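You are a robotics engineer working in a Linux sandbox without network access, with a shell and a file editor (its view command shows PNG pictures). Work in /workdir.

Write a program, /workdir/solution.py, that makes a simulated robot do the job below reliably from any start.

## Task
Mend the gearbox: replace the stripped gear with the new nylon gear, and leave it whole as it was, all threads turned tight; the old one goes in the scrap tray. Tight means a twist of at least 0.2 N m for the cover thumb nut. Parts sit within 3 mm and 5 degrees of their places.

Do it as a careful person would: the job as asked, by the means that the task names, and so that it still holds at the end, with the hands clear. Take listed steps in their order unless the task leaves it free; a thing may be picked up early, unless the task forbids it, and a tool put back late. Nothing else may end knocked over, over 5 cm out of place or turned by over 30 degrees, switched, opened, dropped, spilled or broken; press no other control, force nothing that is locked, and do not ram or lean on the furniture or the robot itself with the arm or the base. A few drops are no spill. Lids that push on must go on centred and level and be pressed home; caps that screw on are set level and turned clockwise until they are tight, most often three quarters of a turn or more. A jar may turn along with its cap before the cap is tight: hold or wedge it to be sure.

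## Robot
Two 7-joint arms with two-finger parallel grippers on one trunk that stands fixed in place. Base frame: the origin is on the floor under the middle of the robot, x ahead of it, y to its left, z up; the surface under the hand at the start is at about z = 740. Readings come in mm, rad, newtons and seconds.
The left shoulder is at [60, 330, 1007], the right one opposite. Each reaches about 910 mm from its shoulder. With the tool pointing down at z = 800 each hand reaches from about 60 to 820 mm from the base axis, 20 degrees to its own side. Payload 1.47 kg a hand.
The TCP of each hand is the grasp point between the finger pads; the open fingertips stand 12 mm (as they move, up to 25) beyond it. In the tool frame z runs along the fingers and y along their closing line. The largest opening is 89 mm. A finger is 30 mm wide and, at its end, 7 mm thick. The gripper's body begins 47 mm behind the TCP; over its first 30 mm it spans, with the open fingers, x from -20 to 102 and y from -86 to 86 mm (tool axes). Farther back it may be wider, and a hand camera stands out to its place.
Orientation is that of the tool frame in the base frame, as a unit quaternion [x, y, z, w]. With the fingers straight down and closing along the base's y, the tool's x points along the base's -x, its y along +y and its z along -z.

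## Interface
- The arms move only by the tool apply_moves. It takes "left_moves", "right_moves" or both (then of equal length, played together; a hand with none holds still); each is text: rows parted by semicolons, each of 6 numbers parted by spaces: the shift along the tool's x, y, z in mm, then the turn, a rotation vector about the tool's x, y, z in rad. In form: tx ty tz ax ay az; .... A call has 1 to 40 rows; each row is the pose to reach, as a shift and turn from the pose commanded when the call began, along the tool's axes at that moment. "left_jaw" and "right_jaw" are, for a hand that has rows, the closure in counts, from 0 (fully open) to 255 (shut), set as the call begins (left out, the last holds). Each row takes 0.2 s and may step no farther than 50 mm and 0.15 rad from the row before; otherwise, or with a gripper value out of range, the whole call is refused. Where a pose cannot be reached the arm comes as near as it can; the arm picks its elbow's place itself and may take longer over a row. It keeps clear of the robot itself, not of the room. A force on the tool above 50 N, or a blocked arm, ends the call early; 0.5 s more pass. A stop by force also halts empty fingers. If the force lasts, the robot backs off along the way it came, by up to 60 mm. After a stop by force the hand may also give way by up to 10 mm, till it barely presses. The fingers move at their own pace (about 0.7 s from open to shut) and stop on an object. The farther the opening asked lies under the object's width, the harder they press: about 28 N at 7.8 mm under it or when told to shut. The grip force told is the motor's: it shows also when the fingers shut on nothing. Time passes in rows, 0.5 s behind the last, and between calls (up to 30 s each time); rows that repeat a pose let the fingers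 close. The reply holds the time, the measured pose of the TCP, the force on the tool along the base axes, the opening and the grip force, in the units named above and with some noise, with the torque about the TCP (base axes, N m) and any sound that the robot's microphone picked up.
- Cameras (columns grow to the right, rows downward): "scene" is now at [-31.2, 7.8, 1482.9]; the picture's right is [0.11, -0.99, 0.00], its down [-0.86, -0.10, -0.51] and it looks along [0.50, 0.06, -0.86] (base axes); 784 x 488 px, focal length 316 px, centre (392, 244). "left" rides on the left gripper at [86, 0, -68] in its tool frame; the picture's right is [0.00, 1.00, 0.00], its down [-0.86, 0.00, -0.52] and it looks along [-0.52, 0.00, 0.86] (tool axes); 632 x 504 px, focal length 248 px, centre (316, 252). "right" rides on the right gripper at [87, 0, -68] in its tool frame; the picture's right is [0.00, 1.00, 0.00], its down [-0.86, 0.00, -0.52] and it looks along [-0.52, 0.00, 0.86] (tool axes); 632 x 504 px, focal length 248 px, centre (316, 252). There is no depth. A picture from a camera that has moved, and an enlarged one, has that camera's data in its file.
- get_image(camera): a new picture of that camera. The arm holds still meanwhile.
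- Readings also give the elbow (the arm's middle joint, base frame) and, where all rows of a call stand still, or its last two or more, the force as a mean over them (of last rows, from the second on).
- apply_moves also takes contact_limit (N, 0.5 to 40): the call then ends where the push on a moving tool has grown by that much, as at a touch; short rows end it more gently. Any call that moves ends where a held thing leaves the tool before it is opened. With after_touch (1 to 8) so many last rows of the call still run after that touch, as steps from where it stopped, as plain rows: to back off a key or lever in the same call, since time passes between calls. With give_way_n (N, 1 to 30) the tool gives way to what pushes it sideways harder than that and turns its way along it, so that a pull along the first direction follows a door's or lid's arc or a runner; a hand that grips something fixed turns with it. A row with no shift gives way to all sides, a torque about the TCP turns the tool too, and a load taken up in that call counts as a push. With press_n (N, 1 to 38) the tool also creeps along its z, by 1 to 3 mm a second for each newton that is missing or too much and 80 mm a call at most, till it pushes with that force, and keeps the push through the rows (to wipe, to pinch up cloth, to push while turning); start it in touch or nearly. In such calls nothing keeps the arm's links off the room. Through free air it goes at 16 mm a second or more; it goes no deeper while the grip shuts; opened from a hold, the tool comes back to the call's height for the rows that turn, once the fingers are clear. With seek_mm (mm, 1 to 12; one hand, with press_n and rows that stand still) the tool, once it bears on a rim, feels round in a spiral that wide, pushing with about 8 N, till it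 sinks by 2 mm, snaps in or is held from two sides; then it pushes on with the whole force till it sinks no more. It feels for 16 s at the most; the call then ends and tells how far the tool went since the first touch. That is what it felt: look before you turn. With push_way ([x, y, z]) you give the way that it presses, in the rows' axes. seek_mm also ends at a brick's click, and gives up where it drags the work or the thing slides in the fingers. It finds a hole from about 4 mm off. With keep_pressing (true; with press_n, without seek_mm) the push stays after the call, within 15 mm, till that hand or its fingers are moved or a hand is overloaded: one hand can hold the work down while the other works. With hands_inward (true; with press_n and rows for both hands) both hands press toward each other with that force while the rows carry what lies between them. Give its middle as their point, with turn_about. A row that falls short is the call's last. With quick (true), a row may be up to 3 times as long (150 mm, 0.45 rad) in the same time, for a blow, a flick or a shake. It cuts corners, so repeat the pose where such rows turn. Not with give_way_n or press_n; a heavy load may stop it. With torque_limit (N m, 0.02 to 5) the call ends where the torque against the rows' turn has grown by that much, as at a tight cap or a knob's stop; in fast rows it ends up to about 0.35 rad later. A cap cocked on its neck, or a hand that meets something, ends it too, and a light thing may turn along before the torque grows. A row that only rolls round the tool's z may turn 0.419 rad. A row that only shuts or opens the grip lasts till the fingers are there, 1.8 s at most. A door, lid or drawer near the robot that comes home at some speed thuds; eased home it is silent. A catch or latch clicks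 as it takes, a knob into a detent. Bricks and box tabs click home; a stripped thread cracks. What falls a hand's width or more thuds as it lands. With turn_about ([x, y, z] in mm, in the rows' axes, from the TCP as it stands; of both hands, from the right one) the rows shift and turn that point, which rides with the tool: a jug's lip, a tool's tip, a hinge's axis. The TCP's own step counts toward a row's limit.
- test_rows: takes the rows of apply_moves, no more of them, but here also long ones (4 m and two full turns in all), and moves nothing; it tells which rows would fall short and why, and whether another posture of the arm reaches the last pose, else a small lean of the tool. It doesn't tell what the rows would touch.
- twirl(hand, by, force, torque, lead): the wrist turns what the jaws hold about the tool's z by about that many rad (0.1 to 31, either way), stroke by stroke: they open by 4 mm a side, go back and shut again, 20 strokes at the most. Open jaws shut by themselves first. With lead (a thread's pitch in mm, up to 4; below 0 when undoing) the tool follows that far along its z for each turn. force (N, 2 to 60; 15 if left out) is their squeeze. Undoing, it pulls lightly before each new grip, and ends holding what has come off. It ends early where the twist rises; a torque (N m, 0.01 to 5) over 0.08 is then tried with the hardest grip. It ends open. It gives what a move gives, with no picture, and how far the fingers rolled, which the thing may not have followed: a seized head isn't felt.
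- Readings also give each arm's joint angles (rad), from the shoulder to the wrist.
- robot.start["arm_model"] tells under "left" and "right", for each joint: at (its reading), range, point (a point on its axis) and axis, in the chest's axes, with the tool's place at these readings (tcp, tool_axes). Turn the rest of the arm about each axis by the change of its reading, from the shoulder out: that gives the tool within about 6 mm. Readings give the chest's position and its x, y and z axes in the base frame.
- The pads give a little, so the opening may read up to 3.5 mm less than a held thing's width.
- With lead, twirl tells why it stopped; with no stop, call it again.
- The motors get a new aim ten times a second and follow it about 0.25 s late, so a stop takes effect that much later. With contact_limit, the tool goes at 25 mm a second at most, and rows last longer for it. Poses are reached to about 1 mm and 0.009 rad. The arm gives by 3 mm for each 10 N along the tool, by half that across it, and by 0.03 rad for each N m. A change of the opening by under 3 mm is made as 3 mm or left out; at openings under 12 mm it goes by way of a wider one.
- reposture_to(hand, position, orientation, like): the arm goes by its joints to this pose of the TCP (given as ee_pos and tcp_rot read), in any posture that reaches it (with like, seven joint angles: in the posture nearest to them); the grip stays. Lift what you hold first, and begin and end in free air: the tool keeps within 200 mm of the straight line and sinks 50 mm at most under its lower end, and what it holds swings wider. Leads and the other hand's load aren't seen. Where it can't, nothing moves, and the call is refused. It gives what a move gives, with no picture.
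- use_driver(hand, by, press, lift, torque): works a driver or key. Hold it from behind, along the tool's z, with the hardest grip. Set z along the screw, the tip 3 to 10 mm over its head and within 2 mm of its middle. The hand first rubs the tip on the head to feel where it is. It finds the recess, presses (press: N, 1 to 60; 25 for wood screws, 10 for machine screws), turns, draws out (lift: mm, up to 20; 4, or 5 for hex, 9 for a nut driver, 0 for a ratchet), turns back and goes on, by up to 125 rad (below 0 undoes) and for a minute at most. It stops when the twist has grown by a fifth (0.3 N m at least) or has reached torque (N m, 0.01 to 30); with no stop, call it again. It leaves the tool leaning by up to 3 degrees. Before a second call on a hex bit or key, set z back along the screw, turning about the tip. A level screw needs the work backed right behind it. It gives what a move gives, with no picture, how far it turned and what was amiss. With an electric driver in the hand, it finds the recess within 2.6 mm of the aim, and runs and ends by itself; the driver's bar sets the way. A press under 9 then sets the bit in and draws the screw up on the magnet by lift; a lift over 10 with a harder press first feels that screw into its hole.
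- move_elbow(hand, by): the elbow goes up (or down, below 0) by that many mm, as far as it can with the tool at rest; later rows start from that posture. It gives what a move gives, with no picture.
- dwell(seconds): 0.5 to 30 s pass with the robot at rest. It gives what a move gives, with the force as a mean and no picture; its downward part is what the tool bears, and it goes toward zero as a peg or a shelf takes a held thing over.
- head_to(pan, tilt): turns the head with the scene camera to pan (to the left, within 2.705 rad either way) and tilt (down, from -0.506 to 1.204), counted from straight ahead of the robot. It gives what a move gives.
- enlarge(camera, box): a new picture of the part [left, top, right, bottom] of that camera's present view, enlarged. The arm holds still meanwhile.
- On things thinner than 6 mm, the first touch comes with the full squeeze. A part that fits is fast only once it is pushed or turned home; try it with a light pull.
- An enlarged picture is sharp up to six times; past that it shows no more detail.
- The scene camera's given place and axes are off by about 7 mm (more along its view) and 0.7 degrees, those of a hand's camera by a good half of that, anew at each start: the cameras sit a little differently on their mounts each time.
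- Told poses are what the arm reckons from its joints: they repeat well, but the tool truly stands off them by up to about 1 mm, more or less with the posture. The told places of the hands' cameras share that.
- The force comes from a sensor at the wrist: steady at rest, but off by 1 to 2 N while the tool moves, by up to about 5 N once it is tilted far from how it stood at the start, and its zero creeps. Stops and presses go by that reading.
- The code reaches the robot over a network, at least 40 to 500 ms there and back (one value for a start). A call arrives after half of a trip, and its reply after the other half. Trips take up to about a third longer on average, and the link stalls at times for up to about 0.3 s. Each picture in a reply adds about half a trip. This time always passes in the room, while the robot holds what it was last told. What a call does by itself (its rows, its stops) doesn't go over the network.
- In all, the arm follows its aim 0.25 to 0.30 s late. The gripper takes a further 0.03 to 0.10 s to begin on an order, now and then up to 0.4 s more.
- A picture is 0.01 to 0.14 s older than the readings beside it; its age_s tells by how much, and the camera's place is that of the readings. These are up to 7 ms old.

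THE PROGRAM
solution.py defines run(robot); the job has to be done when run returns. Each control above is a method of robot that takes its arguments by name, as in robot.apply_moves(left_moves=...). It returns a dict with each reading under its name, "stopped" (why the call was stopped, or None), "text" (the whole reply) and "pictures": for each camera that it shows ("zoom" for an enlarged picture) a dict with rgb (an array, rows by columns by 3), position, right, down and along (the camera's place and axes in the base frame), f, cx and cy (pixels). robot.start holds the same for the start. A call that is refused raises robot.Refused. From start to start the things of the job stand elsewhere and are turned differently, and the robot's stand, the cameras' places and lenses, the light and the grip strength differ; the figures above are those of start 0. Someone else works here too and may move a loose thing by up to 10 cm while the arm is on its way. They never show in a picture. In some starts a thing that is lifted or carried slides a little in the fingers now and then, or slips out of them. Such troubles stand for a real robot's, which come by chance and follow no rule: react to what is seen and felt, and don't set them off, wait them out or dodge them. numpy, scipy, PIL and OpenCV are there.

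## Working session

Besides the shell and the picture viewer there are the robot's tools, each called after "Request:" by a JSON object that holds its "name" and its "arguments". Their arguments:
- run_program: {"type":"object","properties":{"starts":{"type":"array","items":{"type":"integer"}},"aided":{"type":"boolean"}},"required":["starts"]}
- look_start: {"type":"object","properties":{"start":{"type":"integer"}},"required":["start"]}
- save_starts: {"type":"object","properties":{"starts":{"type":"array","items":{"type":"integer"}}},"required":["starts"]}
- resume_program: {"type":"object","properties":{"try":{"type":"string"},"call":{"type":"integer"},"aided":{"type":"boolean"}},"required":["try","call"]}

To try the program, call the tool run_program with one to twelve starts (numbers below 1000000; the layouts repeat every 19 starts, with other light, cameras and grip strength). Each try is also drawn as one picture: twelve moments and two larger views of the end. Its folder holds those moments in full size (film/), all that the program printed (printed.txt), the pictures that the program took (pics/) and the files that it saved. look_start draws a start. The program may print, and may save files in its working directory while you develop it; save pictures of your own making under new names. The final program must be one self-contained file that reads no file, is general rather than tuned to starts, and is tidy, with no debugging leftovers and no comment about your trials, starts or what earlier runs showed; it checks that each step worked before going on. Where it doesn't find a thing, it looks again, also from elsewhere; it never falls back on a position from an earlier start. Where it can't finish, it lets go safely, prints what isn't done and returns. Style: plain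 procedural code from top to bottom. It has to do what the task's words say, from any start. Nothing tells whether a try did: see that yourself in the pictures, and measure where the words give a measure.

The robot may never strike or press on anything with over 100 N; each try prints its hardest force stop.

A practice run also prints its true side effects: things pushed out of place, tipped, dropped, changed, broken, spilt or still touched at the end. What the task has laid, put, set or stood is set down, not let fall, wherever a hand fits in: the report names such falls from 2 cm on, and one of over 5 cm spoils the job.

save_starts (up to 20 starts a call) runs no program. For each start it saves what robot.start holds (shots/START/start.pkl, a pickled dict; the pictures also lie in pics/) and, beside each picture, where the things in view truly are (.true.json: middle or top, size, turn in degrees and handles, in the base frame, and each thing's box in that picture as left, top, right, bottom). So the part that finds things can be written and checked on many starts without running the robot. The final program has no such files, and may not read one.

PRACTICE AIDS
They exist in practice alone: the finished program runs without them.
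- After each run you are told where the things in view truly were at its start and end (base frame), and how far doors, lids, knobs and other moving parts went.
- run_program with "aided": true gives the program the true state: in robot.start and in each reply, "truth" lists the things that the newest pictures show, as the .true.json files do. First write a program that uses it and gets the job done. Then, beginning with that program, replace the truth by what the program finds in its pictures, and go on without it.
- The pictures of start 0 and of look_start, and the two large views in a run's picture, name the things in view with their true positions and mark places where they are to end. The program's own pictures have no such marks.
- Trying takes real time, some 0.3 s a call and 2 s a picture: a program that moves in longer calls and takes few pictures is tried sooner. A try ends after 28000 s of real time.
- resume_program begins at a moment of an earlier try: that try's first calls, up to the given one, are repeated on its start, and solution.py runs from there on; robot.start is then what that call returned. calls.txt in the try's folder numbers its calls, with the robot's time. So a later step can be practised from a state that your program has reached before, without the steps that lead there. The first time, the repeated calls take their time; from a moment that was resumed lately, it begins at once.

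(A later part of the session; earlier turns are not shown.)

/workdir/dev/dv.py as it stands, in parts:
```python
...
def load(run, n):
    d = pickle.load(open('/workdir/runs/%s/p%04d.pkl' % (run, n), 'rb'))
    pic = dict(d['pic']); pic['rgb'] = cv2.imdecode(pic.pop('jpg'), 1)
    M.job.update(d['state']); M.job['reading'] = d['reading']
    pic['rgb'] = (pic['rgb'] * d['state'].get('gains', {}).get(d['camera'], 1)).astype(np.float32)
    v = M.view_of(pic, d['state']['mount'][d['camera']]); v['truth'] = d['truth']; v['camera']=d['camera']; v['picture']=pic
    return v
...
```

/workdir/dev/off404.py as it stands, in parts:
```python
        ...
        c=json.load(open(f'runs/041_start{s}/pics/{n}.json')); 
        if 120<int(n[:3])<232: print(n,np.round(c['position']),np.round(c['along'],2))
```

```bash
cd /workdir; python3 - <<'E'
import glob, json, numpy as np, cv2
case={507:(465,-10),508:(465,-110),509:(515,-10),510:(515,-10),511:(415,-60),512:(465,-110),513:(415,-60),514:(465,-60),515:(465,90),516:(465,-10),517:(515,90),518:(565,-60)}
def proj(c,P):
    R=np.array([c['right'],c['down'],c['along']]).T; l=(np.atleast_2d(P)-c['position'])@R
    return (l[:,:2]/l[:,2:]*c['f']+[c['cx'],c['cy']]).astype(int)
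tiles=[]
for s,(x,y) in case.items():
    best=None
    for j in sorted(glob.glob(f'runs/046_start{s}/pics/*_zoom.json')):
        c=json.load(open(j))
        if abs(c['along'][2])<0.7 or np.hypot(c['position'][0]-x,c['position'][1]-y)>25: continue
        im=cv2.imread(j[:-5]+'.png')
        a=np.linspace(0,6.28,24); px=proj(c,np.c_[x+18*np.cos(a),y+18*np.sin(a),np.full(24,793)])
        if px.min()<0 or px[:,0].max()>=im.shape[1] or px[:,1].max()>=im.shape[0]: continue
        col=im[px[:,1],px[:,0]].astype(float)
        if ((col[:,0]-col[:,2])>0.3*col[:,0]).mean()>0.8: best=(j,im)
    t=cv2.resize(best[1],(213,180)) if best else np.zeros((180,213,3),np.uint8)
    cv2.putText(t,f"{s}",(5,20),0,0.6,(0,255,255),2); tiles.append(t)
rows=[np.hstack(tiles[:6]),np.hstack(tiles[6:])]
for s in (513,516,518):
    x,y=case[s]; T=np.array([x+40,y+220,765.]); tt=[]
    for j in sorted(glob.glob(f'runs/046_start{s}/pics/*.json')):
        c=json.load(open(j)); n=int(j.split('/')[-1][:3])
        if n>100 and 'scene' not in j and np.linalg.norm(np.array(c['position'])-T)<290:
            im=cv2.imread(j[:-5]+'.png'); p=proj(c,T)[0]
            if 0<p[0]<im.shape[1] and 0<p[1]<im.shape[0]:
                if 'zoom' not in j: im=im[max(p[1]-100,0):p[1]+100,max(p[0]-110,0):p[0]+110]
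                t=cv2.resize(im,(213,200)); cv2.putText(t,f"{s} {n}",(5,20),0,0.6,(0,255,255),2); tt.append(t)
    tt=tt[-6:]; rows.append(np.hstack(tt+[np.zeros((200,213,3),np.uint8)]*(6-len(tt))))
cv2.imwrite('pics/check500.png',np.vstack(rows))
E
```

```text
(no output)
```

View /workdir/pics/check500.png

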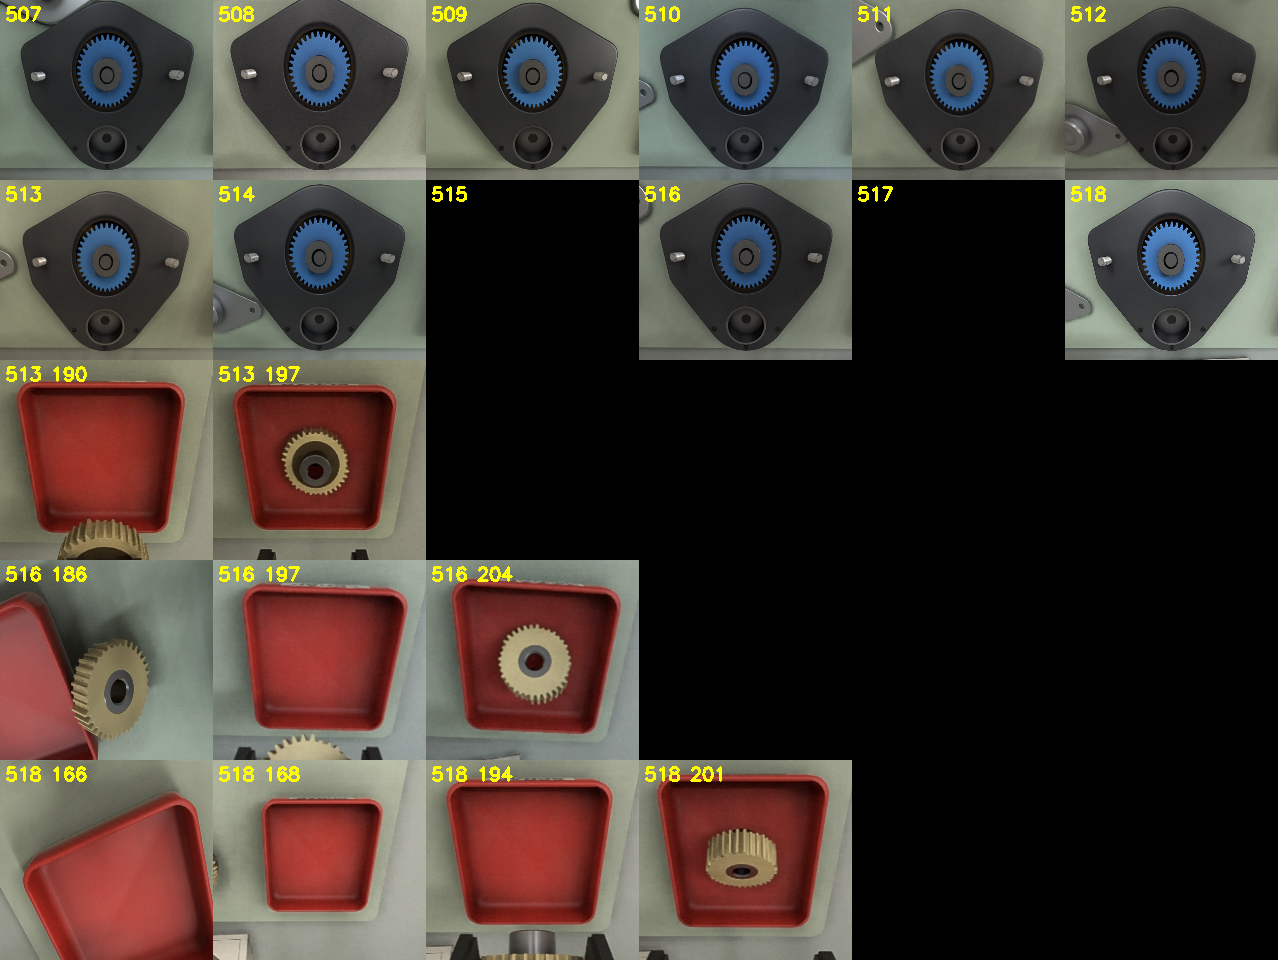

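```bash
cd /workdir; python3 - <<'E'
import glob, json, numpy as np, cv2
rows=[]
for s,(x,y) in {515:(465,90),517:(515,90)}.items():
    tt=[]
    for j in sorted(glob.glob(f'runs/046_start{s}/pics/*_zoom.json')):
        c=json.load(open(j)); n=int(j.split('/')[-1][:3])
        if n>180 and np.hypot(c['position'][0]-x,c['position'][1]-y)<110 and abs(c['position'][1]-y)<30:
            t=cv2.resize(cv2.imread(j[:-5]+'.png'),(213,180)); cv2.putText(t,f"{s} {n}",(5,20),0,0.6,(0,255,255),2); tt.append(t)
    tt=(tt+[np.zeros((180,213,3),np.uint8)]*12)[:12]; rows+=[np.hstack(tt[:6]),np.hstack(tt[6:])]
cv2.imwrite('pics/check515.png',np.vstack(rows))
E
cmp solution.py dev/main.py && echo final in place; cmp solution.py runs/046_start518/solution.py && echo same as tried; cat runs/040_start321/printed.txt runs/041_start*/printed.txt runs/046_start*/printed.txt | sort | uniq -c; grep -l slipped runs/040*/printed.txt runs/041*/printed.txt runs/046*/printed.txt | wc -l; grep -l "the fingers [dm]" runs/040*/printed.txt runs/041*/printed.txt runs/046*/printed.txt | wc -l
```

```text
final in place
same as tried
     25 The gearbox is mended.
      2 Trying again: the cover slipped out of the fingers
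      1 Trying again: the fingers did not close on the left nut
      3 Trying again: the fingers did not close on the new gear
      1 Trying again: the fingers did not close on the right nut
      1 Trying again: the fingers met something beside the cover
      1 Trying again: the left nut slipped out of the fingers
      1 Trying again: the new gear slipped out of the fingers
      2 Trying again: the right nut slipped out of the fingers
      3 Trying again: the stripped gear slipped out of the fingers
6
6
```

View /workdir/pics/check515.png

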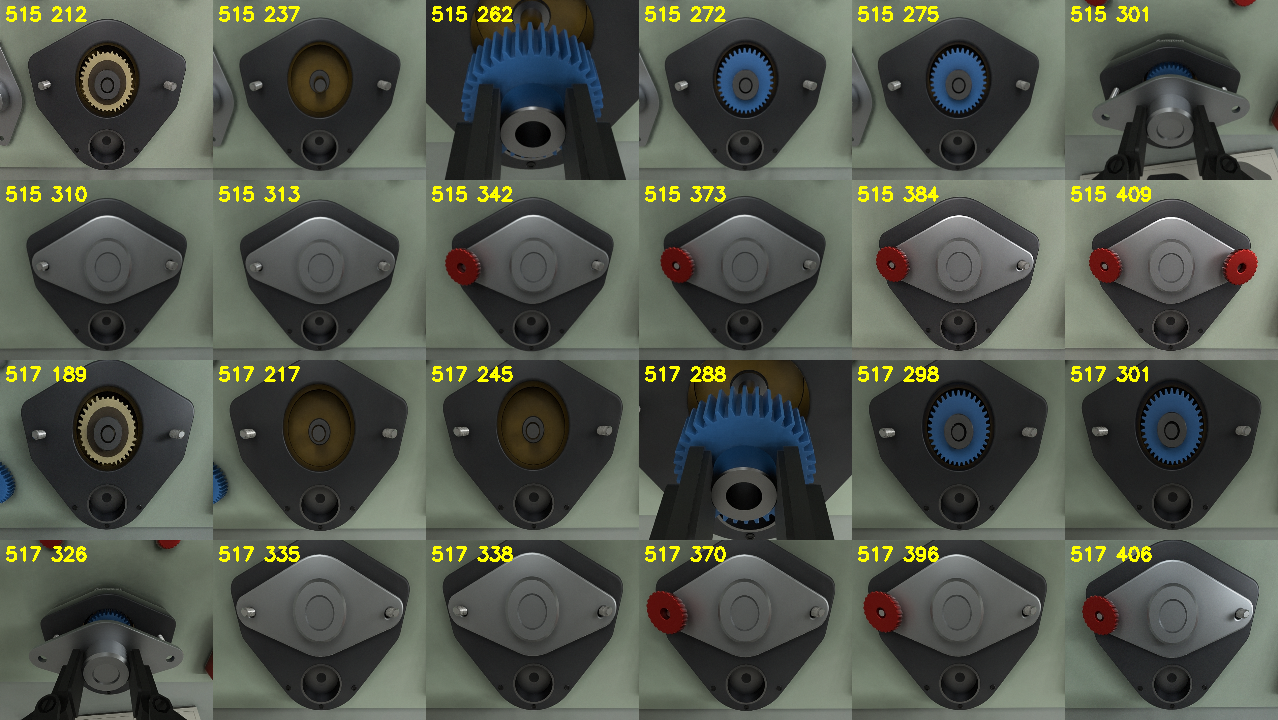

